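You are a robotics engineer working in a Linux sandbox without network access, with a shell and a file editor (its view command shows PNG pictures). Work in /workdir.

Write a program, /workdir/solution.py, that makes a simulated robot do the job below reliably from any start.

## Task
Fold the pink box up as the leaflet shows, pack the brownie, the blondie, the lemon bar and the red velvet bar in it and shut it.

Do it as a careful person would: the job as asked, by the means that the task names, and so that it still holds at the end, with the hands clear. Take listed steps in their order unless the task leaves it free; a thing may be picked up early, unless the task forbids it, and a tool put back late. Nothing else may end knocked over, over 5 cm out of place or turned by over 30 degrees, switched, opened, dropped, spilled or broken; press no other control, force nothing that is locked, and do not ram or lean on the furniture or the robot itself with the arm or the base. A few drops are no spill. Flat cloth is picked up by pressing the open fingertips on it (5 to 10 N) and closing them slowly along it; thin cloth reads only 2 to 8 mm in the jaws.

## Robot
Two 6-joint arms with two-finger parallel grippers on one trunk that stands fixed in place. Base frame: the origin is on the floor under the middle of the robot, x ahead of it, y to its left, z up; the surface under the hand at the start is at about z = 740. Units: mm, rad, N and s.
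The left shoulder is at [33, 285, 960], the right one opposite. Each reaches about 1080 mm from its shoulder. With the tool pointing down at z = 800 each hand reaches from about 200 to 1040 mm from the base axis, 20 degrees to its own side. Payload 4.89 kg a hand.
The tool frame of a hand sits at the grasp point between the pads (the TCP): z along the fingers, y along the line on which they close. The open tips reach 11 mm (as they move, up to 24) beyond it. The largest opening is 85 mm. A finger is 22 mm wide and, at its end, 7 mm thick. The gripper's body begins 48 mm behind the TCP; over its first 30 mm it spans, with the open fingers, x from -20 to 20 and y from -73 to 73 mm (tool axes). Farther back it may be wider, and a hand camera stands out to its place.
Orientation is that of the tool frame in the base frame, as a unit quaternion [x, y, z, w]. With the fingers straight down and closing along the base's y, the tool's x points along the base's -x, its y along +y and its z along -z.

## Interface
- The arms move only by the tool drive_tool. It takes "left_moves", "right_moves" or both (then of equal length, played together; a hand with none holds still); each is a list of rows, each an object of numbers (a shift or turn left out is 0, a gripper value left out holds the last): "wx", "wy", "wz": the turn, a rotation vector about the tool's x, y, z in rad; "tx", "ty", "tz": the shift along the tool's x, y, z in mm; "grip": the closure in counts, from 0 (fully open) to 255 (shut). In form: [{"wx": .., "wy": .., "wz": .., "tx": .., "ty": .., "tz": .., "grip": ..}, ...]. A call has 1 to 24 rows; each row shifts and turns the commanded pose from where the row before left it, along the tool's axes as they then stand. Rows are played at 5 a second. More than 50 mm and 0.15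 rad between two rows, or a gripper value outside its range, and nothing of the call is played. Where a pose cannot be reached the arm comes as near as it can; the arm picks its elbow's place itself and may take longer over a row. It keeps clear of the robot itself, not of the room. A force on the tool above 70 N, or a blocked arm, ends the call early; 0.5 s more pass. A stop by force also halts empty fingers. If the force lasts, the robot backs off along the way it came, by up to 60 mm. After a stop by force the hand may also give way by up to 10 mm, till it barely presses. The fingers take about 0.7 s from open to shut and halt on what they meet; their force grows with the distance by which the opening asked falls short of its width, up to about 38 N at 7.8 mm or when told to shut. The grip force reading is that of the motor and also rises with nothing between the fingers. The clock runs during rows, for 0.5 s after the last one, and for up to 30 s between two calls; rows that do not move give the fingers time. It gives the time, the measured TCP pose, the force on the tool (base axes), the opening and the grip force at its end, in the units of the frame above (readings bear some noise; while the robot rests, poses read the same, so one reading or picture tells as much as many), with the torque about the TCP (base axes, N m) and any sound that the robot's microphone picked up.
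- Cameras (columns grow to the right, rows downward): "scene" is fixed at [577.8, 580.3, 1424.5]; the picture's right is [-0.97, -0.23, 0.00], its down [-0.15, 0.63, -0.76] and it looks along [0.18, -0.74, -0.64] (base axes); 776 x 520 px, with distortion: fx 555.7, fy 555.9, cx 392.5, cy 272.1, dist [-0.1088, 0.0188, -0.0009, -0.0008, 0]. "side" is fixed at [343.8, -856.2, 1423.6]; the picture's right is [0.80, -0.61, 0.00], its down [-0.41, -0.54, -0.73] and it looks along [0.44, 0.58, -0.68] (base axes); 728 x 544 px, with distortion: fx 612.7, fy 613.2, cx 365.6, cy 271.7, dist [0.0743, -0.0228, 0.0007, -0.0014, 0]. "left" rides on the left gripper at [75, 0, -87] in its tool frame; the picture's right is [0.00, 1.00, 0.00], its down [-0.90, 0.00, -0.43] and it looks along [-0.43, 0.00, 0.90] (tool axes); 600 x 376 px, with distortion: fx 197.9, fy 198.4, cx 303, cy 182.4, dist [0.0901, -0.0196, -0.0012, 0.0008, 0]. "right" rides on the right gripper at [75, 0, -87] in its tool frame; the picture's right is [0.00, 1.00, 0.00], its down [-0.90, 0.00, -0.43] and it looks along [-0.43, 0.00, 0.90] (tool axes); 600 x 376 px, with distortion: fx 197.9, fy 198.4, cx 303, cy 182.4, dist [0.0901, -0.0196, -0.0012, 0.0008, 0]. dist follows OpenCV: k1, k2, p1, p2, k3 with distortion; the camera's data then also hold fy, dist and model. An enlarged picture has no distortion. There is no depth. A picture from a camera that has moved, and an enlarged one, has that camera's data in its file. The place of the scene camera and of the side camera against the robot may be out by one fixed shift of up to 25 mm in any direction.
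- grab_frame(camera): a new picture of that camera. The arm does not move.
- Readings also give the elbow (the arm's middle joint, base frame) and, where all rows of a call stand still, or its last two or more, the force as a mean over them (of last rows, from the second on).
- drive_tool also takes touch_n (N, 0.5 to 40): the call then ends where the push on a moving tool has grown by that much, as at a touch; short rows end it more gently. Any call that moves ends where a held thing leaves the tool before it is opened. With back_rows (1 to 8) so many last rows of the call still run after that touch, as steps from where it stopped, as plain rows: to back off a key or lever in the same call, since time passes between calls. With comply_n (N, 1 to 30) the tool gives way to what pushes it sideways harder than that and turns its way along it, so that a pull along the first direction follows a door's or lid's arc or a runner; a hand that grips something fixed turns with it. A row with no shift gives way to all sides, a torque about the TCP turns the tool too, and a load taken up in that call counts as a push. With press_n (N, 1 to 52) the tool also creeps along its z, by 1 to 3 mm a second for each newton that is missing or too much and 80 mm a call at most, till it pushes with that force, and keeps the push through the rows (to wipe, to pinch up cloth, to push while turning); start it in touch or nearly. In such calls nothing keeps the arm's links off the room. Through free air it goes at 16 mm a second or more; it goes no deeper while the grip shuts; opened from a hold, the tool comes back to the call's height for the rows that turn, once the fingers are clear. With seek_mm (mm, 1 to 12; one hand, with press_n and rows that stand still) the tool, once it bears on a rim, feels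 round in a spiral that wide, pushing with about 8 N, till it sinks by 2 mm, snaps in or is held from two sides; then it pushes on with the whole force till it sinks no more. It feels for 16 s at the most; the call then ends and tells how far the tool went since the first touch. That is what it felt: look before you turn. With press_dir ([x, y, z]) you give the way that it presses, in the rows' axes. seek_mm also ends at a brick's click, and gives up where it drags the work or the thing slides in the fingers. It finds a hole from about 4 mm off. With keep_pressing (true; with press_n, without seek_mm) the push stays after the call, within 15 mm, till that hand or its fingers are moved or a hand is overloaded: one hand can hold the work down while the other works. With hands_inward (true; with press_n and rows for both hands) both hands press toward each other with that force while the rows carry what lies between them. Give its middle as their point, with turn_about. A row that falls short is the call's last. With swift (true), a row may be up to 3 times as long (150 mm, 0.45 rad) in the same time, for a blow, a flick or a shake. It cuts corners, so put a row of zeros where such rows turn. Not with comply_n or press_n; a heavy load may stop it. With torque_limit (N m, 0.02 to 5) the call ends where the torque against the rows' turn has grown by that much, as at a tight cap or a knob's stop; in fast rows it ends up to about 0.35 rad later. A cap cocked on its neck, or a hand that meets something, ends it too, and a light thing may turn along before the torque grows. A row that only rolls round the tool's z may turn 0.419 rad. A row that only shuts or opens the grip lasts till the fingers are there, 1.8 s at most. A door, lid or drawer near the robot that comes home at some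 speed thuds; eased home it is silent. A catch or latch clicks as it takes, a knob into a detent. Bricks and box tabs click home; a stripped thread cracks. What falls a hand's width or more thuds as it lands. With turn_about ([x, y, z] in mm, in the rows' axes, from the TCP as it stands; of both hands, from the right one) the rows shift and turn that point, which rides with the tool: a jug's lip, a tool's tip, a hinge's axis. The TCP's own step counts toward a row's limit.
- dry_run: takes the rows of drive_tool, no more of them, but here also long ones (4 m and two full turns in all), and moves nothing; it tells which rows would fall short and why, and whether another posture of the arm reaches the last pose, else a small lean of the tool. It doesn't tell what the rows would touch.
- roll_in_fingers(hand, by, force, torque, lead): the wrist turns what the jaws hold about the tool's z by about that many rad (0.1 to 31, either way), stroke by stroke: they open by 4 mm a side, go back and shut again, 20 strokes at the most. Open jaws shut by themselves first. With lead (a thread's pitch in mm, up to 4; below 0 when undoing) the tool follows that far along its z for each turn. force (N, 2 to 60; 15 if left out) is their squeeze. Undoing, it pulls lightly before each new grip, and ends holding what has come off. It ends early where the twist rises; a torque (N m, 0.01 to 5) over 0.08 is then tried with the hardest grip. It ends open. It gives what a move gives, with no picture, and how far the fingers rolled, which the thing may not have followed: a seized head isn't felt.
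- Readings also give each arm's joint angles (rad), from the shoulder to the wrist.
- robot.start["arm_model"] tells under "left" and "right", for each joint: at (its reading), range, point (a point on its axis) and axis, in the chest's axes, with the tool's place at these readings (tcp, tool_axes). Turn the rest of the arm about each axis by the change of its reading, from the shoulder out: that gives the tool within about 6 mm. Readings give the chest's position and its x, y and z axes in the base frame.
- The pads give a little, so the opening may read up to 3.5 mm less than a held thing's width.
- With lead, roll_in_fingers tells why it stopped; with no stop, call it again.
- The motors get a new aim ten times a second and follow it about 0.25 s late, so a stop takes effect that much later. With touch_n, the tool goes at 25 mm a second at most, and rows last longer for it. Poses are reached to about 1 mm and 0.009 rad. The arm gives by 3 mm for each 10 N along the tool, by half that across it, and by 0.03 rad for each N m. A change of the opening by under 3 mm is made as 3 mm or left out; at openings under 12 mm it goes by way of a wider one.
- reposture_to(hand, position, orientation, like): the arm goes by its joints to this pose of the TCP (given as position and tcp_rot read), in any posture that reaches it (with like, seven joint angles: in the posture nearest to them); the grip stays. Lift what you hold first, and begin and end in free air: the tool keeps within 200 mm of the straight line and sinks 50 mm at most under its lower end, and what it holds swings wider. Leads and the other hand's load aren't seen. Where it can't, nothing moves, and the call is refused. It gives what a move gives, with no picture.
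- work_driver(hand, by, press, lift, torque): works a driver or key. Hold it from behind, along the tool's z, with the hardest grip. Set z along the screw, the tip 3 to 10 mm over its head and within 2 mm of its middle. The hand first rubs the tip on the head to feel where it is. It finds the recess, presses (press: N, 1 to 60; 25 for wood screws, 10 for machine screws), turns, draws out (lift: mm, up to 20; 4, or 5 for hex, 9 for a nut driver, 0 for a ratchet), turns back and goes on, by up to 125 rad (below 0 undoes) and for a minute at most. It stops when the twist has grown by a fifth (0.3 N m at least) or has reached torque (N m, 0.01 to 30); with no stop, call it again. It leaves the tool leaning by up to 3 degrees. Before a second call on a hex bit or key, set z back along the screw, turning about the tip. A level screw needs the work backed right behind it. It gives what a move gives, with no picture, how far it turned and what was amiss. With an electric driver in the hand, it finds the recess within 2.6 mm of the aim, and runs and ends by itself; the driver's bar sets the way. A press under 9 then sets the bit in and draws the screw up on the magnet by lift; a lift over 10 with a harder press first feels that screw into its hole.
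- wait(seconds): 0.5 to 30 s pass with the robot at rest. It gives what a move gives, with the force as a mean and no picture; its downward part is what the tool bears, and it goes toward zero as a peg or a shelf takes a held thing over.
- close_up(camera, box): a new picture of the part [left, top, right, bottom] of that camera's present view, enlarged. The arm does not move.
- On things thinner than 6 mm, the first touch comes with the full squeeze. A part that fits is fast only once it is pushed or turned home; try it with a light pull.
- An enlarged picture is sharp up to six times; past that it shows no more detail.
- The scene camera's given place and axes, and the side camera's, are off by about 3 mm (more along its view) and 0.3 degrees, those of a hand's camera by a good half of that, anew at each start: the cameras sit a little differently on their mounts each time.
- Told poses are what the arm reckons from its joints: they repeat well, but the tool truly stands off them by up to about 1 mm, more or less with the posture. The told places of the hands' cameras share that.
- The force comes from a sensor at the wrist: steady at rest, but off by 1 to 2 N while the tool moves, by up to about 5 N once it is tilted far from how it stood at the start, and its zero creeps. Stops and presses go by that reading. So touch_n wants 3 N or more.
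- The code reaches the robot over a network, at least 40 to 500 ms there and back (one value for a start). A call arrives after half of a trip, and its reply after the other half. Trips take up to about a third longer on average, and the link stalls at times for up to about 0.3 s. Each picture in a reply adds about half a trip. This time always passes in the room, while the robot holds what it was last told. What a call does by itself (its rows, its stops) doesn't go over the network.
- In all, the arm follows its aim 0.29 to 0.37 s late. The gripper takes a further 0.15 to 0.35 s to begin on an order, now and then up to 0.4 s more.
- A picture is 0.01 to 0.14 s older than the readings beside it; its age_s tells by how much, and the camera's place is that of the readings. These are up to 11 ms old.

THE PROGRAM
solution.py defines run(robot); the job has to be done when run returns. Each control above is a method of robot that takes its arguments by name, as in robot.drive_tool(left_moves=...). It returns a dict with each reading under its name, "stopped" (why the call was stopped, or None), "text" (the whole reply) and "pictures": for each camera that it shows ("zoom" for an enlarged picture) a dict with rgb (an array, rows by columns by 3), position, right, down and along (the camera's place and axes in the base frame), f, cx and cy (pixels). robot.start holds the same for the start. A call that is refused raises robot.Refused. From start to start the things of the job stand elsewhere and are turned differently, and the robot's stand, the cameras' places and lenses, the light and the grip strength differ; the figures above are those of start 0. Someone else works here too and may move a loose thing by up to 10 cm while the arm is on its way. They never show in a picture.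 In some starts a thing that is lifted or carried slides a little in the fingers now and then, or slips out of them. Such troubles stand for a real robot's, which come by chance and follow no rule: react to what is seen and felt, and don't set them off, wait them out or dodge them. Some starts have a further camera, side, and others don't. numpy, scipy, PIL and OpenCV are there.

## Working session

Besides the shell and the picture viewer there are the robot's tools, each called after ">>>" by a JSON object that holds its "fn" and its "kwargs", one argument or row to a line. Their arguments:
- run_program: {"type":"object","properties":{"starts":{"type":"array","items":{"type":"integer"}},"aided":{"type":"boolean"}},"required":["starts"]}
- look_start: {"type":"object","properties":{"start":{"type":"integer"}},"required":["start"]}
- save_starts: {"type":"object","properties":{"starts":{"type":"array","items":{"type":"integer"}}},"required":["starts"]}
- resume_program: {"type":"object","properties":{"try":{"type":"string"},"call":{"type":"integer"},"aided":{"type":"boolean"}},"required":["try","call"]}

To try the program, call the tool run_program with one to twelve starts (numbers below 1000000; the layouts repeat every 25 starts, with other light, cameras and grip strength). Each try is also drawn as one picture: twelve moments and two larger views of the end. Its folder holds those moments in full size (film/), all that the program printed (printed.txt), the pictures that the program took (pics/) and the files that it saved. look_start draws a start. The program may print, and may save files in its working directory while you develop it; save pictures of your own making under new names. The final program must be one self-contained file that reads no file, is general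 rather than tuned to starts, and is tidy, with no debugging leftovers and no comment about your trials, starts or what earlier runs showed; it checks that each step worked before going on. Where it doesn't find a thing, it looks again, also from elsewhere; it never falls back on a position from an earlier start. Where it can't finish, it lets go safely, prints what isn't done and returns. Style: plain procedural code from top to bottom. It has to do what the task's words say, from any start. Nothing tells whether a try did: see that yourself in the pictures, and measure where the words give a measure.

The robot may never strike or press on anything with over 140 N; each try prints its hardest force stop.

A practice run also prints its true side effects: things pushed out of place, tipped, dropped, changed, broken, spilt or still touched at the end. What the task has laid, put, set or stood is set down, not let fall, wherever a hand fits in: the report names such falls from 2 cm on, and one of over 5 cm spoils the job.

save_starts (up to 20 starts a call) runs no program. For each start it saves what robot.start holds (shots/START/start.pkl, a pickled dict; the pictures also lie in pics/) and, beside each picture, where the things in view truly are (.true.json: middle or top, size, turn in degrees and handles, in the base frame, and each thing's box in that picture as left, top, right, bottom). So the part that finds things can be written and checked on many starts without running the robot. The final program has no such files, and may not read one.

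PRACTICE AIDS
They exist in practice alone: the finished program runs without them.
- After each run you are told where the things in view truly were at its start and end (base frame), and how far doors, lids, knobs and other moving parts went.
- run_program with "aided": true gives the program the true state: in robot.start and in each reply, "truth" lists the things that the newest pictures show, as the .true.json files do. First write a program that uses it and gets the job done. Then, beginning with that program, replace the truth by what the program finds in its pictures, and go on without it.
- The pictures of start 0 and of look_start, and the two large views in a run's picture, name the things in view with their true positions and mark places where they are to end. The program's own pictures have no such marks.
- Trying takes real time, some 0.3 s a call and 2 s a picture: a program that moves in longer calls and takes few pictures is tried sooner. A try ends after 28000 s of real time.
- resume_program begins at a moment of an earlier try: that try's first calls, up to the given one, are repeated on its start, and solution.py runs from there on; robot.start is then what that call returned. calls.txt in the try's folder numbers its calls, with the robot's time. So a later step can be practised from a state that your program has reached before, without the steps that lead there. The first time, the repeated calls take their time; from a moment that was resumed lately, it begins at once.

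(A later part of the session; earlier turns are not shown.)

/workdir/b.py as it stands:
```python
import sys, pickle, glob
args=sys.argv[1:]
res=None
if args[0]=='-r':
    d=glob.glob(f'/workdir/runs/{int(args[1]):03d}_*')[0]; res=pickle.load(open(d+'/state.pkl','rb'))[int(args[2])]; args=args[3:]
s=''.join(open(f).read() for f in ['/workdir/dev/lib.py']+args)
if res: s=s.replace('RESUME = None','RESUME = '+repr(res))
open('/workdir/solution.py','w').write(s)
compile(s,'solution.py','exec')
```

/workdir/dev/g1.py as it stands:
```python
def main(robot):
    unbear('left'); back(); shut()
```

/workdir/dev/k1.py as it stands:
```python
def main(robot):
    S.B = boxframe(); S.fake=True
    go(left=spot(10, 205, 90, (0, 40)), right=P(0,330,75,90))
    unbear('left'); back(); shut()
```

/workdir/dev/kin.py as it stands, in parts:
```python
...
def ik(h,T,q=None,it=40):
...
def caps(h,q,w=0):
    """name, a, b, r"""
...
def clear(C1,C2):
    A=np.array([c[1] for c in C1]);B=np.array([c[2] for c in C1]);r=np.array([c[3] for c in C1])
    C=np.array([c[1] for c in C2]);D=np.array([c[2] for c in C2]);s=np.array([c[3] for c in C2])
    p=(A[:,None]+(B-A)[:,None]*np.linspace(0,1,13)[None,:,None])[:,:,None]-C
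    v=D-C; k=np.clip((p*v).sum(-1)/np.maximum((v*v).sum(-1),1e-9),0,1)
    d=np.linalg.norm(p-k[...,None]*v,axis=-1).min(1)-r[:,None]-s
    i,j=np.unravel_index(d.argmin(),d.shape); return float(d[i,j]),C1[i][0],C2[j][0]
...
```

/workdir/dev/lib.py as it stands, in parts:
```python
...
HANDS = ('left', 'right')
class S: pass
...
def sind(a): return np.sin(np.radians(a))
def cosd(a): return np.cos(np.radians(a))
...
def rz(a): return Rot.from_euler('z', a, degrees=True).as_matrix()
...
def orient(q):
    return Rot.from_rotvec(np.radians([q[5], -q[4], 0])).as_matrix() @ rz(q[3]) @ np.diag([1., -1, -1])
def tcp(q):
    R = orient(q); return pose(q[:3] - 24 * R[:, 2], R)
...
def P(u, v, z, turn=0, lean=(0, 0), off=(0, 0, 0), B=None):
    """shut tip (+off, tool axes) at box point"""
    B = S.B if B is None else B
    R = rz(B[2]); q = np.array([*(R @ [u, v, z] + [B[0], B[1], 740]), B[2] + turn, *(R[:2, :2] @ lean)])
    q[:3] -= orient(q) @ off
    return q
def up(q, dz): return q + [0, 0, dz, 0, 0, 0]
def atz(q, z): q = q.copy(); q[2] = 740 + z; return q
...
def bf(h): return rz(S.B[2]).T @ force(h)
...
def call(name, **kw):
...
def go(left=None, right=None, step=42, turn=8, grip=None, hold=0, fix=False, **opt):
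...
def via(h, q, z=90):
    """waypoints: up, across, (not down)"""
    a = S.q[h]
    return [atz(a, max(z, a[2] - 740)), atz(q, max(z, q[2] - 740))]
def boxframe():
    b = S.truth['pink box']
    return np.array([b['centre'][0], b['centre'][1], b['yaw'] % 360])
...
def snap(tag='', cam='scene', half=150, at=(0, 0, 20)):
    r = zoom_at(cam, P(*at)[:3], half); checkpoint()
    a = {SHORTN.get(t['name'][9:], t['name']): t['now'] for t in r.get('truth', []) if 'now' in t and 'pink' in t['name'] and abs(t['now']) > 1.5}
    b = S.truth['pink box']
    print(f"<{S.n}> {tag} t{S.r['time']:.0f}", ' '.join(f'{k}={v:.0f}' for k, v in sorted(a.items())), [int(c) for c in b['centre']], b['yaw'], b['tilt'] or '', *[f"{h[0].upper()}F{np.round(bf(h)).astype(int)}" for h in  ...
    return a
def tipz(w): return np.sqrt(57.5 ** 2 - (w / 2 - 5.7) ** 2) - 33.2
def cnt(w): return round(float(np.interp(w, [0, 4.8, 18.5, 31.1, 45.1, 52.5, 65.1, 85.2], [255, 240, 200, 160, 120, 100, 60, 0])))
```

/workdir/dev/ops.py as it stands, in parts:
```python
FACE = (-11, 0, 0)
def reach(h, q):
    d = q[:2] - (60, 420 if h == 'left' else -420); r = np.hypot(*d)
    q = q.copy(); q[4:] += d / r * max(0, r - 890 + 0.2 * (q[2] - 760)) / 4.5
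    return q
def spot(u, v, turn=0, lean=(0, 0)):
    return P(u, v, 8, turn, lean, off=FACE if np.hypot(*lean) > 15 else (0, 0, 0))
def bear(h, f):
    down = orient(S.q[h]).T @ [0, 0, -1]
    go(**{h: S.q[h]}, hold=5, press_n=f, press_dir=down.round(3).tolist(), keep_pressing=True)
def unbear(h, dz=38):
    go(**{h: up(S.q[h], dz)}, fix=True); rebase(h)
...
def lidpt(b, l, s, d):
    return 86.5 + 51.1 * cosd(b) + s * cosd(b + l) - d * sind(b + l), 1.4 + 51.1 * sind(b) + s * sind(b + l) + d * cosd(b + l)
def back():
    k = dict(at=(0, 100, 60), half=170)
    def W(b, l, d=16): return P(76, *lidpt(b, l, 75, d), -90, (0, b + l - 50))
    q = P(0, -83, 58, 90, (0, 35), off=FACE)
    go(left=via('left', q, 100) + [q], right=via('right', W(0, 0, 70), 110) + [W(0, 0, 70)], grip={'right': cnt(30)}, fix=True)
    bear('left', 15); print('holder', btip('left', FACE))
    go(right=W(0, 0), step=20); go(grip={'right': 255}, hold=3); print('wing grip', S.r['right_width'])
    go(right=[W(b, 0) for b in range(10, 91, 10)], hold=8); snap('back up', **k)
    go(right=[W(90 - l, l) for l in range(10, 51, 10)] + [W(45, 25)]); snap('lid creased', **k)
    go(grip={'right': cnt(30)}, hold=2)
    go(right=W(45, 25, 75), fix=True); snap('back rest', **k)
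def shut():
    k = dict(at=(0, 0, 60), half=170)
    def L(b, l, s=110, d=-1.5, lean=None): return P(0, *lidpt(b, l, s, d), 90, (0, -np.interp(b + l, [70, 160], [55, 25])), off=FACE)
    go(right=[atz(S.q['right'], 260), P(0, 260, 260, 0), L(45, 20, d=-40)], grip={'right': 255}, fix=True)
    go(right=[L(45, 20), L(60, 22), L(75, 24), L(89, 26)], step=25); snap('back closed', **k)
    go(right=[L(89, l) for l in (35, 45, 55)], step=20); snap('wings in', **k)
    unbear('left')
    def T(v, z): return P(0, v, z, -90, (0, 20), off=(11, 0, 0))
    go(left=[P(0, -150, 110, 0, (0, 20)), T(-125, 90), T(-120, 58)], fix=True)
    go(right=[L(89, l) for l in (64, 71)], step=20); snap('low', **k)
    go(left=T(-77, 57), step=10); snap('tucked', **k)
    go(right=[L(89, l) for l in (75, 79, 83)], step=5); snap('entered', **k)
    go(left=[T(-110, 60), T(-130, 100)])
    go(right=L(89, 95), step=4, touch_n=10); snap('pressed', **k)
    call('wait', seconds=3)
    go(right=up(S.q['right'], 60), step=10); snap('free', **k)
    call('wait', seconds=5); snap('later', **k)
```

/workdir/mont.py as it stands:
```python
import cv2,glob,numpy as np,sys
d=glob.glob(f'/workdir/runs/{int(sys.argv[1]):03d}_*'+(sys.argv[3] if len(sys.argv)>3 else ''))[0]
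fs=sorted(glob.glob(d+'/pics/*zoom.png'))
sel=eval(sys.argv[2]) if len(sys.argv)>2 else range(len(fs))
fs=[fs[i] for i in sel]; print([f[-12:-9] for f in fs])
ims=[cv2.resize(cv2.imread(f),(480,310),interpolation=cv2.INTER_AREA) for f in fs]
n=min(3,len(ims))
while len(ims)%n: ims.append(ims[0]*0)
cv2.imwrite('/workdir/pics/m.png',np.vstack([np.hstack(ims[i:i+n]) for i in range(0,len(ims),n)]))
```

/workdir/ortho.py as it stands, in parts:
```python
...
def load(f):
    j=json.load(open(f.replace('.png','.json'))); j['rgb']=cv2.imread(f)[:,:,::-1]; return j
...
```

```bash
cd /workdir && python3 - <<'EOF'
import json,glob,numpy as np
for s in range(15):
    T={}
    for f in glob.glob(f'shots/{s}/pics/*.true.json'):
        for t in json.load(open(f))['things']: T[t['name']]=t
    b=T['pink box']
    C=[T[n] for n in ['brownie','blondie','lemon bar','red velvet bar']]
    p=np.array([c['centre'][:2] for c in C]); d=np.linalg.norm(p[:,None]-p,axis=2)+np.eye(4)*999
    print(s,[int(v) for v in b['centre'][:2]],b['yaw']%360,p.astype(int).tolist(),'mind',int(d.min()),'rL',np.hypot(*(p-[60,420]).T).astype(int),set(tuple(c['size']) for c in C))
EOF
```

```text
0 [839, -284] 158.0 [[717, 206], [865, 101], [757, 56], [872, 226]] mind 117 rL [690 865 786 834] {(46.0, 46.0, 26.0)}
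1 [787, -133] 212.0 [[860, 176], [899, 62], [771, 133], [986, 122]] mind 98 rL [836 912 766 972] {(46.0, 46.0, 26.0)}
2 [870, -260] 160.0 [[898, 61], [649, 154], [815, 106], [693, -129]] mind 94 rL [911 646 817 837] {(46.0, 46.0, 26.0)}
3 [758, -264] 146.0 [[831, 154], [832, 33], [664, 27], [897, 231]] mind 101 rL [815 863 720 858] {(46.0, 46.0, 26.0)}
4 [773, -297] 159.0 [[798, 129], [687, -16], [781, -33], [870, 11]] mind 95 rL [793 763 851 907] {(46.0, 46.0, 26.0)}
5 [807, -234] 174.0 [[885, 22], [1021, 19], [961, 244], [789, 222]] mind 136 rL [ 915 1041  918  755] {(46.0, 46.0, 26.0)}
6 [737, -62] 175.0 [[864, 246], [919, 82], [739, 204], [673, 279]] mind 99 rL [822 923 712 629] {(46.0, 46.0, 26.0)}
7 [785, -143] 183.0 [[940, 156], [863, 128], [767, 227], [828, 319]] mind 81 rL [918 854 732 774] {(46.0, 46.0, 26.0)}
8 [775, -105] 211.0 [[1023, 76], [917, 130], [780, 163], [1007, -16]] mind 93 rL [1022  904  764 1042] {(46.0, 46.0, 26.0)}
9 [836, -280] 164.0 [[906, 171], [892, -40], [712, 236], [652, -3]] mind 204 rL [881 950 677 727] {(46.0, 46.0, 26.0)}
10 [884, -235] 164.0 [[820, -2], [863, 138], [761, 258], [681, 114]] mind 146 rL [869 851 719 692] {(46.0, 46.0, 26.0)}
11 [842, -167] 155.0 [[651, -47], [712, 197], [834, 97], [822, 308]] mind 156 rL [753 689 838 770] {(46.0, 46.0, 26.0)}
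12 [759, -274] 157.0 [[775, 131], [853, 85], [969, 61], [767, -7]] mind 90 rL [771 860 977 825] {(46.0, 46.0, 26.0)}
13 [753, -85] 198.0 [[667, 153], [785, 251], [973, 86], [667, 261]] mind 108 rL [663 744 972 627] {(46.0, 46.0, 26.0)}
14 [747, -214] 158.0 [[797, 48], [650, 52], [744, 184], [993, 20]] mind 145 rL [ 825  695  723 1015] {(46.0, 46.0, 26.0)}
```

```bash
cd /workdir && python3 - <<'EOF'
s=open('dev/ops.py').read()
i=s.index('def back():')
s=s[:i]+'''def back():
    k = dict(at=(0, 100, 60), half=170)
    def W(b, l, d=16): return P(76, *lidpt(b, l, 75, d), -90, (0, b + l - 40))
    q = spot(-8, -20, 90, (0, 32))
    go(left=via('left', q, 100) + [q], right=via('right', W(0, 0, 70), 110) + [W(0, 0, 70)], grip={'right': cnt(30)}, fix=True)
    bear('left', 25)
    go(right=W(0, 0), step=20); go(grip={'right': 255}, hold=3); print('wing grip', S.r['right_width'])
    go(right=[W(b, 0) for b in range(10, 81, 10)], hold=6); snap('back up', **k)
    go(right=W(45, 0))
    go(grip={'right': cnt(30)}, hold=2)
    go(right=W(45, 0, 75), fix=True); unbear('left', 110); snap('back rest', **k)
def cakeq(x, y, psi, z):
    return np.array([x, y, 740 + z - (24 - tipz(44)), psi, 0, 0])
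def pack():
    go(right=P(120, 250, 250, 0))
    for n, (u, v, t) in zip(('lemon bar', 'red velvet bar', 'brownie', 'blondie'), ((-43, -17, 0), (-17, 45, -90), (43, 19, 0), (17, -41, -90))):
        c = S.truth[n]; psi = 135 + (c['yaw'] - 135 + 45) % 90 - 45
        q = cakeq(*c['centre'][:2], psi, 12); q = reach('left', q) if np.hypot(q[0] - 60, q[1] - 420) > 900 else q
        if np.hypot(*q[4:]) > 0:
            x = np.array([cosd(psi), sind(psi)]); q[4:] = x * np.sign(x @ q[4:]) * 12
        go(left=via('left', q, 85) + [atz(q, 45)], grip={'left': cnt(62)}, fix=True)
        go(left=q, step=20); go(grip={'left': 123}, hold=3); print(n, S.r['left_width'], S.r['left_grip_force'])
        p = P(u, v, 0, t); p[2] = q[2] + 3; p[4:] = (rz(p[3] - psi)[:2, :2] @ q[4:])
        go(left=[atz(q, 78), atz(p, 78)], step=35, fix=True); print('  carried', S.r['left_width'], S.r['left_grip_force'], bf('left'))
        go(left=[up(p, 10), p], step=15); print('  down', bf('left'))
        go(grip={'left': cnt(52)}, hold=2); print('  open', bf('left'))
        go(left=atz(p, 85), step=25); snap(n); c = S.truth[n]; print('  at', rz(S.B[2]).T @ (np.array(c['centre']) - [*S.B[:2], 740]), c['yaw'])
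def shut():
    k = dict(at=(0, 0, 60), half=170)
    def L(b, l, s=110, d=-1.5): return P(0, *lidpt(b, l, s, d), 90, (0, -np.interp(b + l, [45, 90, 160], [75, 45, 25])), off=FACE)
    q = P(0, -83, 58, 90, (0, 35), off=FACE)
    go(left=via('left', q, 100) + [q], right=[P(120, 400, 250, 0), P(0, 400, 200, 90, (0, -60)), L(40, 0, d=-25)], grip={'left': 255, 'right': 255}, fix=True)
    bear('left', 15)
    go(right=[L(45, 0), L(60, 3), L(75, 6), L(89, 10), L(89, 26)], step=25); snap('back closed', **k)
    go(right=[L(89, l) for l in (35, 45, 55)], step=20); snap('wings in', **k)
    go(left=S.q['left'] + [0, 40, 25, 0, 0, 0], fix=True)
    def T(v, z): return P(0, v, z, -90, (0, 20), off=(11, 0, 0))
    go(left=[P(0, -170, 110, 0, (0, 20)), T(-135, 90), T(-120, 58)], fix=True)
    go(right=[L(89, l) for l in (64, 71)], step=20); snap('low', **k)
    go(left=T(-77, 57), step=10); snap('tucked', **k)
    go(right=[L(89, l) for l in (75, 79, 83)], step=5); snap('entered', **k)
    go(left=[T(-110, 60), T(-130, 100)])
    go(right=L(89, 95), step=4, touch_n=10); snap('pressed', **k)
    call('wait', seconds=3)
    go(right=up(S.q['right'], 60), step=10); snap('free', **k)
    call('wait', seconds=5); snap('later', **k)
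'''
open('dev/ops.py','w').write(s)
EOF
sed -i "s/back(); shut()/back(); pack(); shut()/" dev/k1.py dev/g1.py
python3 b.py dev/ops.py dev/k1.py && python3 fake.py 181,687,-92,181 181,745,-31,180 | grep  "FAKE\|==\|time"; python3 b.py -r 26 152 dev/ops.py dev/g1.py
```

```text
== start [181.0, 687.0, -92.0, 181.0]
time 124 worst (34.057487928141555, 'cam', 'link', 15)
== start [181.0, 745.0, -31.0, 180.0]
time 122 worst (34.05758407444043, 'cam', 'link', 15)
```

>>> {"fn": "resume_program", "kwargs": {
  "try": "026_start181",
  "call": 152,
  "aided": true
}}

```text
start 181: the program ran to its end; ended at 380 s after 71 calls; force stops 0; side effects: blondie broken; treat box lid is still touched; picture: runs/028_start181/film.png
truly, at the start (base frame, mm): pink box middle [737.0, -62.0, 741.0], turned 175.0 degrees; brownie middle [864.0, 246.0, 753.0], turned -81.0 degrees; pink box inside top [737.0, -64.0, 743.0], turned 175.0 degrees; blondie middle [919.0, 82.0, 753.0], turned -46.0 degrees; lemon bar middle [739.0, 204.0, 753.0], turned -145.0 degrees; red velvet bar middle [673.0, 279.0, 753.0], turned -77.0 degrees; pink box right back ear middle [621.0, -165.0, 741.0], turned to 0.0 degrees (shut 90.0, open 0.0); pink box right side middle [630.0, -54.0, 741.0], turned to -0.0 degrees (shut 90.0, open 0.0); pink box right lid wing middle [622.0, -276.0, 741.0], turned to 0.0 degrees (shut 90.0, open 0.0); pink box back wall middle [728.0, -174.0, 741.0], turned to -0.0 degrees (shut 90.0, open 0.0); teal stop peg middle [750.0, 445.0, 761.0], turned 180.0 degrees; peg block middle [750.0, 445.0, 747.0], turned -90.0 degrees; pink box lid middle [719.0, -281.0, 741.0], turned to 0.0 degrees (shut 90.0, open 0.0); pink box right front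 ear middle [639.0, 58.0, 741.0], turned to -0.0 degrees (shut 90.0, open 0.0); letter t tile middle [715.0, 515.0, 752.0], turned -102.0 degrees; letter a tile middle [785.0, 515.0, 752.0], turned -70.0 degrees
truly, at the end (base frame, mm): pink box middle [683.0, 63.0, 741.0], turned 180.0 degrees; brownie middle [635.0, 23.0, 756.0], turned -7.0 degrees; blondie middle [665.0, 68.0, 751.0], turned -91.0 degrees; lemon bar middle [725.0, 74.0, 756.0], turned -92.0 degrees; red velvet bar middle [698.0, 17.0, 756.0], turned -90.0 degrees; pink box lid middle [682.0, -70.0, 852.0], turned to 51.5 degrees (shut 90.0, open 0.0); pink box left lid wing middle [758.0, -51.0, 857.0], turned to 95.5 degrees (shut 90.0, open 0.0); pink box right lid wing middle [605.0, -50.0, 857.0], turned to 88.9 degrees (shut 90.0, open 0.0); pink box lid flap middle [682.0, -58.0, 946.0], turned to 55.8 degrees (shut 90.0, open 0.0); pink box back wall middle [682.0, -44.0, 756.0], turned to 35.0 degrees (shut 90.0, open 0.0); pink box right back ear middle [629.0, -23.0, 768.0], turned to 83.6 degrees (shut 90.0, open 0.0); pink box left back ear middle [736.0, -23.0, 768.0], turned to 83.6 degrees (shut 90.0, open 0.0); pink box right side middle [600.0, 63.0, 767.0], turned to 88.5 degrees (shut 90.0, open 0.0); pink box left side middle [765.0, 63.0, 767.0], turned to 88.5 degrees (shut 90.0, open 0.0); pink box inner wall middle [683.0, 143.0, 769.0], turned to 101.7 degrees (shut 90.0, open 0.0); box leaflet middle [1090.0, -235.0, 873.0], turned -82.0 degrees
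truly, parts that move: pink box right back ear turns from 90 (shut) to 0 (open) degrees: 0 at the start, 0 to 104.4 on the way, 83.6 at the end; pink box right side turns from 90 (shut) to 0 (open) degrees: -0 at the start, -0 to 88.8 on the way, 88.5 at the end; pink box right lid wing turns from 90 (shut) to 0 (open) degrees: 0 at the start, 0 to 95.7 on the way, 88.9 at the end; pink box back wall turns from 90 (shut) to 0 (open) degrees: -0 at the start, -0.2 to 56.3 on the way, 35 at the end; pink box lid turns from 90 (shut) to 0 (open) degrees: 0 at the start, 0 to 76.7 on the way, 51.5 at the end; pink box right front ear turns from 90 (shut) to 0 (open) degrees: -0 at the start, -0 to -0 on the way, -0 at the end; pink box lid flap turns from 90 (shut) to 0 (open) degrees: 60.2 at the start, 55.8 to 60.5 on the way, 55.8 at the end; pink box left lid wing turns from 90 (shut) to 0 (open) degrees: 95.7 at the start, 95.4 to 95.7 on the way, 95.5 at the end
arried 44.4 0.8 [ 0.4  0.3 -0.6]
  down [-0.1  0.4  1.1]
  open [ 0.6 -0.1 -0.6]
<175> lemon bar t291 back=16 eFB=79 eNB=77 far=88 flap=60 h3=102 lid=19 near=88 wF=96 wN=89 [683, -94, 741] 180.0  LF[0 0 0] RF[-1  0  0]
  at [-42. -17.  16.] -90.0
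red velvet bar 42.8 1.5
  carried 42.8 1.0 [ 0.8  0.3 -1.5]
  down [0.6 0.3 1.5]
  open [0.1 0.2 0.5]
<183> red velvet bar t308 back=16 eFB=79 eNB=77 far=88 h1=90 h2=77 h3=102 lid=19 near=88 wF=96 wN=89 [683, -94, 741] 180.0  LF[ 1  0 -1] RF[-1  0  0]
  at [-18.  45.  16.] -90.0
  [184] fix left [-1.3  1.6 -2.3]
brownie 42.8 1.0
  [187] fix left [ 1.  -1.7 -0.5]
  carried 42.4 1.3 [-0.   0.4 -0.4]
  [188] stopped: stopped in row 5 (left hand): the held thing left the tool; the commanded pose is now the measured one
  down [0.7 0.4 0.4]
  open [1.  0.6 0. ]
<191> brownie t323 back=16 eFB=79 eNB=77 far=88 flap=60 h1=90 h2=77 h3=102 lid=19 near=88 wN=89 [683, -94, 741] 180.0  LF[0 0 0] RF[-1  0  0]
  at [43. 19. 16.] 0.0
blondie 42.8 1.6
  [195] fix left [-0.1 -0.7  1.1]
  carried 42.8 1.3 [-0.2  0.8 -1.8]
  [196] stopped: stopped in row 5 (left hand): the held thing left the tool; the commanded pose is now the measured one
  down [0.3 0.5 1.6]
  open [0.5 0.5 0. ]
<199> blondie t338 back=16 eFB=79 eNB=77 far=88 flap=60 h3=102 lid=19 near=88 wF=96 wN=89 [683, -94, 741] 180.0  LF[ 0  1 -1] RF[-1  0  0]
  at [ 17. -41.  16.] -90.0
<204> back closed t351 back=32 eFB=83 eNB=83 far=88 flap=60 h3=102 lid=77 near=88 wF=96 wN=89 [683, -48, 741] 180.0  LF[ 1  0 14] RF[0 1 2]
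<206> wings in t352 back=42 eFB=101 eNB=104 far=88 flap=60 h3=102 lid=75 near=88 wF=96 wN=89 [683, -16, 741] -179.0  LF[-1  1 13] RF[ 1 12 16]
  [207] fix left [  0.   -1.3 -16.3]
<211> low t361 back=40 eFB=85 eNB=84 far=88 flap=60 h3=102 lid=74 near=88 wF=96 wN=89 [682, 23, 741] -180.0  LF[0 1 0] RF[0 1 3]
<213> tucked t363 back=35 eFB=84 eNB=84 far=88 flap=58 h3=102 lid=61 near=88 wF=96 wN=89 [683, 46, 741] 180.0  LF[0 1 0] RF[0 1 2]
<215> entered t365 back=33 eFB=83 eNB=83 far=88 flap=56 h3=102 lid=59 near=88 wF=96 wN=89 [683, 57, 741] 180.0  LF[0 1 0] RF[0 1 2]
<218> pressed t368 back=32 eFB=83 eNB=83 far=88 flap=56 h3=102 lid=54 near=88 wF=96 wN=89 [683, 62, 741] 180.0  LF[0 1 0] RF[0 1 2]
<221> free t374 back=35 eFB=84 eNB=84 far=88 flap=56 h3=102 lid=52 near=88 wF=96 wN=89 [683, 63, 741] 180.0  LF[ 0  1 -1] RF[0 0 0]
<223> later t380 back=35 eFB=84 eNB=84 far=88 flap=56 h3=102 lid=52 near=88 wF=96 wN=89 [683, 63, 741] 180.0  LF[ 0  1 -1] RF[0 0 1]
```

```bash
cd /workdir && head -12 runs/028_start181/printed.txt | cut -c1-200; python3 mont.py 28 "[-15,-14,-10,-9,-8,-1]"
```

```text
  [153] fix left [  0.2  -0.9 -27.5]
  [155] fix left [ 1.  -0.2  1.1]
wing grip 2.8
<161> back up t263 back=56 eFB=86 eNB=86 far=88 flap=60 h3=102 lid=32 near=88 wF=96 wN=89 [682, -94, 744] 179.0 2 LF[ 2  1 24] RF[-3 -1 -9]
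  [164] fix right [-1.1 -1.  -0.2]
  [165] fix left [  0.2  -0.8 -13. ]
<166> back rest t271 eFB=79 eNB=77 far=88 flap=60 h1=90 h2=77 h3=102 lid=19 near=88 wN=89 [683, -94, 742] 180.0  LF[-1  2  0] RF[-1  1  0]
lemon bar 44.4 1.3
  carried 44.4 0.8 [ 0.4  0.3 -0.6]
  down [-0.1  0.4  1.1]
  open [ 0.6 -0.1 -0.6]
<175> lemon bar t291 back=16 eFB=79 eNB=77 far=88 flap=60 h3=102 lid=19 near=88 wF=96 wN=89 [683, -94, 741] 180.0  LF[0 0 0] RF[-1  0  0]
['193', '203', '236', '245', '251', '271']
```

View /workdir/pics/m.png

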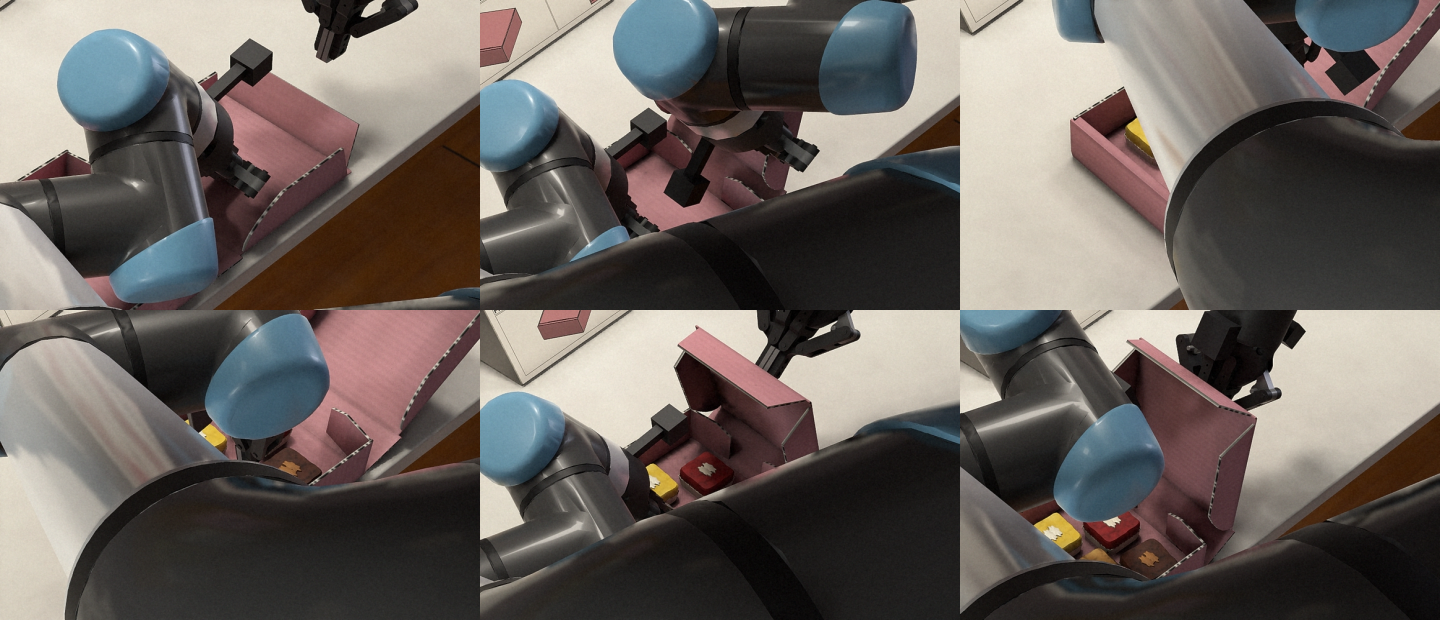

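```bash
cd /workdir
python3 - <<'EOF'
s=open('dev/ops.py').read()
i=s.index('def back():'); j=s.index('def cakeq'); k=s.index('def shut():')
s=s[:i]+'''def back():
    k = dict(at=(0, 100, 60), half=170)
    def W(b, l, d=14): return P(76, *lidpt(b, l, 34 + b / 45, d), -90, (0, b + l - 45))
    q = spot(-10, -5, 90, (0, 32))
    go(left=via('left', q, 100) + [q], right=via('right', W(0, 0, 70), 110) + [W(0, 0, 70)], grip={'right': cnt(30)}, fix=True)
    bear('left', 35)
    go(right=W(0, 0), step=20); go(grip={'right': 255}, hold=3); print('wing grip', S.r['right_width'])
    go(right=[W(b, 0) for b in range(10, 41, 10)]); snap('back half', **k)
    go(right=[W(b, 0) for b in range(50, 89, 12)], hold=6); snap('back up', **k)
    go(right=[W(70, 16), W(58, 28)], hold=2); snap('lid crease', **k)
    go(right=W(46, 10))
    go(grip={'right': cnt(30)}, hold=2)
    go(right=W(46, 10, 80), fix=True); unbear('left', 110); snap('back rest', **k)
'''+s[j:k]+'''def shut():
    k = dict(at=(0, 0, 60), half=170)
    def R(v, z, lean=45): return P(0, v, z, 90, (0, -lean), off=FACE)
    def L(l, s=50): return R(*lidpt(89, l, s, -1.5), np.interp(l, [20, 70], [45, 25]))
    def T(v, z): return P(0, v, z, -90, (0, 20), off=FACE)
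    go(left=via('left', T(-110, 35), 100) + [T(-110, 35)], right=[P(120, 380, 250, 0), R(370, 200), R(350, 55)], grip={'left': 255, 'right': 255}, fix=True)
    go(left=T(-89, 35), right=R(260, 55))
    go(right=[R(86.5 + 175 * cosd(a), 175 * sind(a)) for a in range(25, 90, 8)], step=30); snap('lid up', **k)
    go(right=L(0), step=30); snap('slid down', **k)
    go(right=[L(l) for l in (15, 30, 45, 55)], step=20); snap('wings in', **k)
    go(right=[L(l) for l in (64, 71)], step=20); snap('low', **k)
    go(left=[T(-95, 57), T(-77, 57)], step=10); snap('tucked', **k)
    go(right=[L(l) for l in (76, 81, 86)], step=3); snap('entered', **k)
    go(left=[T(-110, 60), T(-130, 100)])
    go(right=L(110), step=3, touch_n=15); snap('pressed', **k)
    call('wait', seconds=3)
    go(right=up(S.q['right'], 60), step=10); snap('free', **k)
    call('wait', seconds=5); snap('later', **k)
'''
open('dev/ops.py','w').write(s)
EOF
python3 b.py dev/ops.py dev/k1.py && python3 fake.py 181,687,-92,181 181,745,-31,180 | grep  "FAKE\|==\|time"; python3 b.py -r 26 152 dev/ops.py dev/g1.py
```

```text
== start [181.0, 687.0, -92.0, 181.0]
   FAKE call 10 {'clear': (3, 'cam', 'link', 7)}
   FAKE call 12 {'clear': (1, 'link', 'cam', 1)}
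   FAKE call 14 {'clear': (18, 'link', 'cam', 0)}
   FAKE call 17 {'clear': (-4, 'link', 'cam', 2)}
   FAKE call 19 {'clear': (21, 'link', 'cam', 0)}
time 116 worst (-4.071272710646241, 'link', 'cam', 2)
== start [181.0, 745.0, -31.0, 180.0]
   FAKE call 10 {'clear': (2, 'w2', 'w3', 7)}
   FAKE call 12 {'clear': (1, 'link', 'cam', 1)}
   FAKE call 14 {'clear': (18, 'link', 'cam', 0)}
   FAKE call 17 {'clear': (-4, 'link', 'cam', 2)}
   FAKE call 19 {'clear': (21, 'link', 'cam', 0)}
time 114 worst (-4.071141958106196, 'link', 'cam', 2)
```

```bash
cd /workdir && cat dev/kin.py | tail -32; cat > dev/k2.py <<'EOF'
def main(robot):
    import sys; sys.path.insert(0,'/workdir/dev'); import kin
    S.B = boxframe(); S.fake=True
    q0={h:robot.q[h].copy() for h in HANDS}
    res=[]
    for su in (1,-1):
      for l0 in (45,55):
        def W(b, l, d=14): return P(76*su, *lidpt(b, l, 34 + b / 45, d), -90, (0, b + l - l0))
        Rs=[]; q=q0['right']
        for p in (W(0,0,70),W(0,0),W(30,0),W(60,0),W(86,0),W(58,28),W(46,10,80)):
            q,e=kin.ik('right',tcp(p),q); Rs.append(kin.caps('right',q,3))
        for v in (-5,-20,-35):
          for t in (90,-90):
            for lean in ((0,32),(0,25),(12*su,25),(20*su,20)):
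                q,e=kin.ik('left',tcp(spot(-8*su,v,t,lean)),q0['left']); C=kin.caps('left',q,0)
                c=min(kin.clear(C,R) for R in Rs); res.append((round(c[0]),c[1:],su,l0,v,t,lean,round(e)))
    for r in sorted(res)[::-1][:25]: print(r)
EOF
python3 b.py dev/ops.py dev/k2.py && python3 fake.py 181,745,-31,180
```

```text
        F,P,A=fk(h,q)
        e=np.r_[T[:3,3]-F[:3,3],300*Rot.from_matrix(T[:3,:3]@F[:3,:3].T).as_rotvec()]
        if np.linalg.norm(e)<0.2: break
        Jm=np.vstack([np.cross(A,F[:3,3]-P).T,300*A.T])
        d=Jm.T@np.linalg.solve(Jm@Jm.T+25*np.eye(6),e)
        d*=min(1,0.4/np.abs(d).max())
        q=np.clip(q+d,L[:,0],L[:,1])
    return q,np.linalg.norm(e)
def tipz(w): return np.sqrt(57.5**2-(w/2-5.7)**2)-33.2
def caps(h,q,w=0):
    """name, a, b, r"""
    T,P,A=fk(h,q); R=T[:3,:3]; p=T[:3,3]; z=R[:,2]; W=p-242*z
    t=lambda *v:p+R@np.array(v,float)
    n=(P[3]-P[4]); n/=np.linalg.norm(n); m=W-P[4]; m/=np.linalg.norm(m)
    e=P[2]-n*131
    C=[('upper',P[1],e,55),('elbow',e,P[2],60),('fore',P[2],P[3],42),('w1',P[3]+n*15,P[4],45),('w2',P[4]-m*15,W,42),('w3',W-z*15,t(0,0,-130),42),('body',t(0,0,-130),t(0,0,-85),38),
       ('cam',t(78,0,-90),t(78,0,-92),22),('camarm',t(30,0,-120),t(75,0,-95),10)]
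    tz=tipz(w); y=w/2
    for s in (1,-1):
        for x in (-6,6):
            C.append(('pad',t(x,s*(y+4),tz-5),t(x,s*(y+6),tz-38),5))
        C.append(('link',t(0,s*(y+9),tz-42),t(0,s*13,-70),13))
        C.append(('link',t(0,s*(y+26),tz-48),t(0,s*(50+y*.3),-68-0*y),13))
    return C
def clear(C1,C2):
    A=np.array([c[1] for c in C1]);B=np.array([c[2] for c in C1]);r=np.array([c[3] for c in C1])
    C=np.array([c[1] for c in C2]);D=np.array([c[2] for c in C2]);s=np.array([c[3] for c in C2])
    p=(A[:,None]+(B-A)[:,None]*np.linspace(0,1,13)[None,:,None])[:,:,None]-C
    v=D-C; k=np.clip((p*v).sum(-1)/np.maximum((v*v).sum(-1),1e-9),0,1)
    d=np.linalg.norm(p-k[...,None]*v,axis=-1).min(1)-r[:,None]-s
    i,j=np.unravel_index(d.argmin(),d.shape); return float(d[i,j]),C1[i][0],C2[j][0]
def lowest(C): return min((min(a[2],b[2])-r-740,n) for n,a,b,r in C if n!='pad')
== start [181.0, 745.0, -31.0, 180.0]
(52, ('w3', 'cam'), 1, 55, -35, -90, (0, 32), 0)
(52, ('w3', 'cam'), -1, 55, -35, -90, (0, 32), 0)
(52, ('link', 'cam'), -1, 55, -35, -90, (-20, 20), 0)
(49, ('link', 'cam'), 1, 55, -35, -90, (12, 25), 0)
(49, ('link', 'cam'), -1, 55, -35, -90, (-12, 25), 0)
(47, ('link', 'cam'), -1, 55, -20, -90, (-20, 20), 0)
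(46, ('link', 'cam'), -1, 55, -5, -90, (-20, 20), 0)
(44, ('w2', 'w3'), 1, 55, -35, -90, (20, 20), 0)
(44, ('link', 'cam'), -1, 55, -35, 90, (-20, 20), 0)
(43, ('link', 'cam'), 1, 55, -20, -90, (12, 25), 0)
(43, ('link', 'cam'), -1, 55, -20, -90, (-12, 25), 0)
(42, ('w3', 'cam'), 1, 55, -20, -90, (0, 32), 0)
(42, ('w3', 'cam'), -1, 55, -20, -90, (0, 32), 0)
(42, ('link', 'cam'), -1, 55, -20, 90, (-20, 20), 0)
(41, ('w3', 'cam'), 1, 55, -35, -90, (0, 25), 0)
(41, ('w3', 'cam'), -1, 55, -35, -90, (0, 25), 0)
(40, ('link', 'cam'), -1, 55, -5, 90, (-20, 20), 0)
(40, ('link', 'cam'), -1, 55, -5, -90, (-12, 25), 0)
(40, ('link', 'cam'), -1, 45, -35, -90, (-20, 20), 0)
(36, ('link', 'cam'), 1, 55, -35, 90, (12, 25), 0)
(36, ('link', 'cam'), -1, 55, -35, 90, (-12, 25), 0)
(36, ('link', 'cam'), -1, 45, -5, -90, (-20, 20), 0)
(36, ('link', 'cam'), -1, 45, -20, -90, (-20, 20), 0)
(35, ('w2', 'w3'), 1, 55, -20, -90, (20, 20), 0)
(35, ('link', 'cam'), -1, 45, -35, 90, (-20, 20), 0)
time 0 worst (999,)
```

```bash
cd /workdir && python3 - <<'EOF'
s=open('dev/ops.py').read()
s=s.replace("""    return P(u, v, 8, turn, lean, off=FACE if np.hypot(*lean) > 15 else (0, 0, 0))""","""    low = -np.sign(orient(P(u, v, 8, turn, lean))[2, 0])
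    return P(u, v, 8, turn, lean, off=(11 * low * (np.hypot(*lean) > 15), 0, 0))""")
s=s.replace("def W(b, l, d=14): return P(76, *lidpt(b, l, 34 + b / 45, d), -90, (0, b + l - 45))\n    q = spot(-10, -5, 90, (0, 32))","def W(b, l, d=17): return P(76, *lidpt(b, l, 34 + b / 45, d), -90, (0, b + l - 50))\n    q = spot(-8, -25, -90, (6, 26))")
open('dev/ops.py','w').write(s)
EOF
python3 b.py dev/ops.py dev/k1.py && python3 fake.py 181,687,-92,181 181,745,-31,180 | grep  "FAKE\|==\|time"; python3 b.py -r 26 152 dev/ops.py dev/g1.py
```

```text
== start [181.0, 687.0, -92.0, 181.0]
   FAKE call 10 {'clear': (11, 'link', 'cam', 7)}
   FAKE call 12 {'clear': (12, 'link', 'cam', 0)}
   FAKE call 17 {'clear': (13, 'link', 'cam', 2)}
time 114 worst (11.450019025589548, 'link', 'cam', 7)
== start [181.0, 745.0, -31.0, 180.0]
   FAKE call 10 {'clear': (7, 'w1', 'w3', 7)}
   FAKE call 12 {'clear': (12, 'link', 'cam', 0)}
   FAKE call 17 {'clear': (13, 'link', 'cam', 2)}
time 111 worst (7.228048792888643, 'w1', 'w3', 7)
```

>>> {"fn": "resume_program", "kwargs": {
  "try": "026_start181",
  "call": 152,
  "aided": true
}}

```text
start 181: the program ran to its end; ended at 366 s after 73 calls; force stops 1, the hardest at 70 N; side effects: treat box lid is still touched; picture: runs/029_start181/film.png
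truly, at the start (base frame, mm): pink box middle [737.0, -62.0, 741.0], turned 175.0 degrees; brownie middle [864.0, 246.0, 753.0], turned -81.0 degrees; pink box inside top [737.0, -64.0, 743.0], turned 175.0 degrees; blondie middle [919.0, 82.0, 753.0], turned -46.0 degrees; lemon bar middle [739.0, 204.0, 753.0], turned -145.0 degrees; red velvet bar middle [673.0, 279.0, 753.0], turned -77.0 degrees; pink box right back ear middle [621.0, -165.0, 741.0], turned to 0.0 degrees (shut 90.0, open 0.0); pink box right side middle [630.0, -54.0, 741.0], turned to -0.0 degrees (shut 90.0, open 0.0); pink box right lid wing middle [622.0, -276.0, 741.0], turned to 0.0 degrees (shut 90.0, open 0.0); pink box back wall middle [728.0, -174.0, 741.0], turned to -0.0 degrees (shut 90.0, open 0.0); teal stop peg middle [750.0, 445.0, 761.0], turned 180.0 degrees; peg block middle [750.0, 445.0, 747.0], turned -90.0 degrees; pink box lid middle [719.0, -281.0, 741.0], turned to 0.0 degrees (shut 90.0, open 0.0); pink box right front ear middle [639.0, 58.0, 741.0], turned to -0.0 degrees (shut 90.0, open 0.0); letter t tile middle [715.0, 515.0, 752.0], turned -102.0 degrees; letter a tile middle [785.0, 515.0, 752.0], turned -70.0 degrees
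truly, at the end (base frame, mm): pink box middle [684.0, -89.0, 741.0], turned 179.0 degrees; brownie middle [634.0, -92.0, 755.0], turned -6.0 degrees; pink box inside top [684.0, -91.0, 743.0], turned 179.0 degrees; blondie middle [664.0, -48.0, 756.0], turned -93.0 degrees; lemon bar middle [720.0, -63.0, 756.0], turned -106.0 degrees; red velvet bar middle [697.0, -115.0, 756.0], turned -67.0 degrees; pink box lid middle [683.0, -160.0, 834.0], turned to 92.6 degrees (shut 90.0, open 0.0); pink box lid flap middle [684.0, -84.0, 895.0], turned to 47.6 degrees (shut 90.0, open 0.0); pink box wall top middle [686.0, -6.0, 793.0], turned to 75.5 degrees (shut 90.0, open 0.0); pink box right lid wing middle [611.0, -142.0, 824.0], turned to 103.7 degrees (shut 90.0, open 0.0); pink box left lid wing middle [756.0, -145.0, 824.0], turned to 101.5 degrees (shut 90.0, open 0.0); pink box front wall middle [686.0, -3.0, 767.0], turned to 89.7 degrees (shut 90.0, open 0.0); pink box inner wall middle [685.0, -10.0, 769.0], turned to 103.4 degrees (shut 90.0, open 0.0); pink box right front ear middle [633.0, -5.0, 768.0], turned to 89.9 degrees (shut 90.0, open 0.0); pink box back wall middle [682.0, -196.0, 758.0], turned to 39.7 degrees (shut 90.0, open 0.0); pink box right back ear middle [612.0, -145.0, 767.0], turned to 156.3 degrees (shut 90.0, open 0.0)
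truly, parts that move: pink box right back ear turns from 90 (shut) to 0 (open) degrees: 0 at the start, 0 to 171.1 on the way, 156.3 at the end; pink box right side turns from 90 (shut) to 0 (open) degrees: -0 at the start, -0 to 88.8 on the way, 88.4 at the end; pink box right lid wing turns from 90 (shut) to 0 (open) degrees: 0 at the start, 0 to 117.3 on the way, 103.7 at the end; pink box back wall turns from 90 (shut) to 0 (open) degrees: -0 at the start, -0.2 to 59.2 on the way, 39.7 at the end; pink box lid turns from 90 (shut) to 0 (open) degrees: 0 at the start, 0 to 114.2 on the way, 92.6 at the end; pink box right front ear turns from 90 (shut) to 0 (open) degrees: -0 at the start, -0 to 89.9 on the way, 89.9 at the end; pink box lid flap turns from 90 (shut) to 0 (open) degrees: 60.2 at the start, 47.2 to 60.2 on the way, 47.6 at the end; pink box left lid wing turns from 90 (shut) to 0 (open) degrees: 95.7 at the start, 95.6 to 106.6 on the way, 101.5 at the end
n bar t290 back=13 eFB=79 eNB=77 far=88 flap=60 h3=104 lid=8 near=88 wF=96 wN=89 [684, -92, 741] 179.0  LF[1 0 0] RF[0 0 0]
  at [-43. -17.  16.] -90.0
red velvet bar 42.8 1.1
  carried 42.8 0.7 [ 0.5 -1.  -0.5]
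  [184] stopped: stopped in row 5 (left hand): the held thing left the tool; the commanded pose is now the measured one
  down [ 0.9  0.5 -0.4]
  open [ 0.9  0.5 -0.2]
<187> red velvet bar t305 back=13 eFB=79 eNB=77 far=88 h1=90 h2=75 h3=104 lid=8 near=88 wF=96 [684, -92, 741] 179.0  LF[ 0  1 -1] RF[-1  0  1]
  at [-18.  45.  16.] -90.0
  [190] stopped: stopped in row 4 (left hand): the held thing left the tool; the commanded pose is now the measured one
brownie 44.4 0.0
  carried 44.8 0.6 [ 1.   0.3 -0.8]
  down [0.2 0.3 2.2]
  open [0.3 0.4 0.1]
<195> brownie t321 back=13 eFB=79 eNB=77 far=88 h1=90 h2=75 h3=104 lid=8 near=88 wN=89 [684, -92, 741] 179.0  LF[ 0  0 -1] RF[-1  0  0]
  at [43. 19. 16.] 0.0
  [196] fix left [-0.4  1.4  0.2]
blondie 44.0 1.1
  carried 44.4 1.5 [-0.7 -0.1 -1.3]
  down [-0.6  1.1  1.6]
  open [-0.   0.5  0. ]
<203> blondie t335 back=13 eFB=79 eNB=77 far=88 flap=60 h3=104 lid=8 near=88 wF=96 wN=89 [684, -92, 741] 179.0  LF[0 0 0] RF[-1  0  0]
  at [ 16. -40.  16.] -90.0
  [204] fix left [ 1.1  0.4 -0.2]
<207> lid up t344 back=23 eFB=80 eNB=79 far=88 flap=60 h3=104 lid=84 near=88 wF=96 wN=89 [684, -93, 741] 179.0  LF[0 1 0] RF[0 1 2]
<209> slid down t345 back=40 eFB=95 eNB=95 far=88 flap=60 h3=104 lid=75 near=88 wF=96 wN=89 [684, -92, 741] 179.0  LF[ 0 -1  0] RF[ 0  6 10]
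<211> wings in t347 back=58 eFB=163 eNB=159 far=88 flap=60 h3=104 lid=91 near=88 wF=107 wN=112 [683, -92, 741] 179.0  LF[ 1  1 -1] RF[-1  2  4]
<213> low t348 back=59 eFB=169 eNB=168 far=88 flap=60 h3=104 lid=103 near=88 wF=106 wN=109 [683, -92, 741] 179.0  LF[ 1  0 -1] RF[-1  2  4]
<215> tucked t350 back=59 eFB=170 eNB=169 flap=60 h1=90 h2=76 h3=104 lid=103 wF=104 wN=107 [683, -92, 741] 179.0  LF[ 0 -1  1] RF[0 2 3]
<217> entered t352 back=57 eFB=172 eNB=170 flap=54 h1=90 h2=76 h3=104 lid=108 wF=102 wN=107 [683, -92, 741] 179.0  LF[-1 -2  2] RF[ 5  9 22]
<220> pressed t355 back=53 eFB=172 eNB=170 flap=47 h1=90 h2=76 h3=104 lid=114 wF=106 wN=117 [684, -89, 741] 179.0  LF[ 0  1 -1] RF[-1  1  2]
<223> free t360 back=40 eNB=156 eNF=90 flap=48 h1=90 h2=76 h3=104 lid=93 wF=102 wN=104 [684, -89, 741] 179.0  LF[ 0  1 -1] RF[0 0 1]
<225> later t366 back=40 eNB=156 eNF=90 flap=48 h1=90 h2=76 h3=103 lid=93 wF=102 wN=104 [684, -89, 741] 179.0  LF[ 0  1 -1] RF[0 0 1]
```

```bash
cd /workdir && head -14 runs/029_start181/printed.txt | cut -c1-200; python3 mont.py 29 "[-17,-16,-15,-14,-9,-8]"
```

```text
  [153] fix left [  0.4  -0.9 -27.2]
wing grip 2.8
<161> back half t261 back=24 eFB=80 eNB=79 far=88 flap=60 h3=102 lid=15 near=88 wF=96 wN=90 [682, -92, 745] 179.0 2 LF[ 9 -5 36] RF[ 1 10 -9]
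  [162] stopped: stopped in row 4 (left hand): the force on the tool passed its limit at 70 N (the readings are from after the stop); the commanded pose is now th
<163> back up t263 back=42 eFB=85 eNB=85 far=88 flap=60 h3=104 lid=7 near=88 wF=96 wN=90 [684, -92, 742] 179.0  LF[0 2 3] RF[0 1 0]
<165> lid crease t265 back=54 eFB=86 eNB=86 far=88 flap=60 h3=104 lid=31 near=88 wF=96 wN=89 [683, -92, 742] 179.0 1 LF[0 2 4] RF[-2 -1 -2]
  [169] fix left [-0.6 -0.4 -1.4]
<170> back rest t272 back=13 eFB=79 eNB=77 far=88 h2=75 h3=104 lid=8 near=88 wF=96 wN=89 [684, -92, 742] 179.0  LF[ 0  1 -1] RF[-1  1  0]
lemon bar 44.4 1.4
  carried 44.4 1.0 [ 0.  -0.3 -0.9]
  down [ 0.7 -0.7  1.5]
  open [ 0.  -0.6  0.3]
<179> lemon bar t290 back=13 eFB=79 eNB=77 far=88 flap=60 h3=104 lid=8 near=88 wF=96 wN=89 [684, -92, 741] 179.0  LF[1 0 0] RF[0 0 0]
  at [-43. -17.  16.] -90.0
['203', '205', '207', '212', '253', '256']
```

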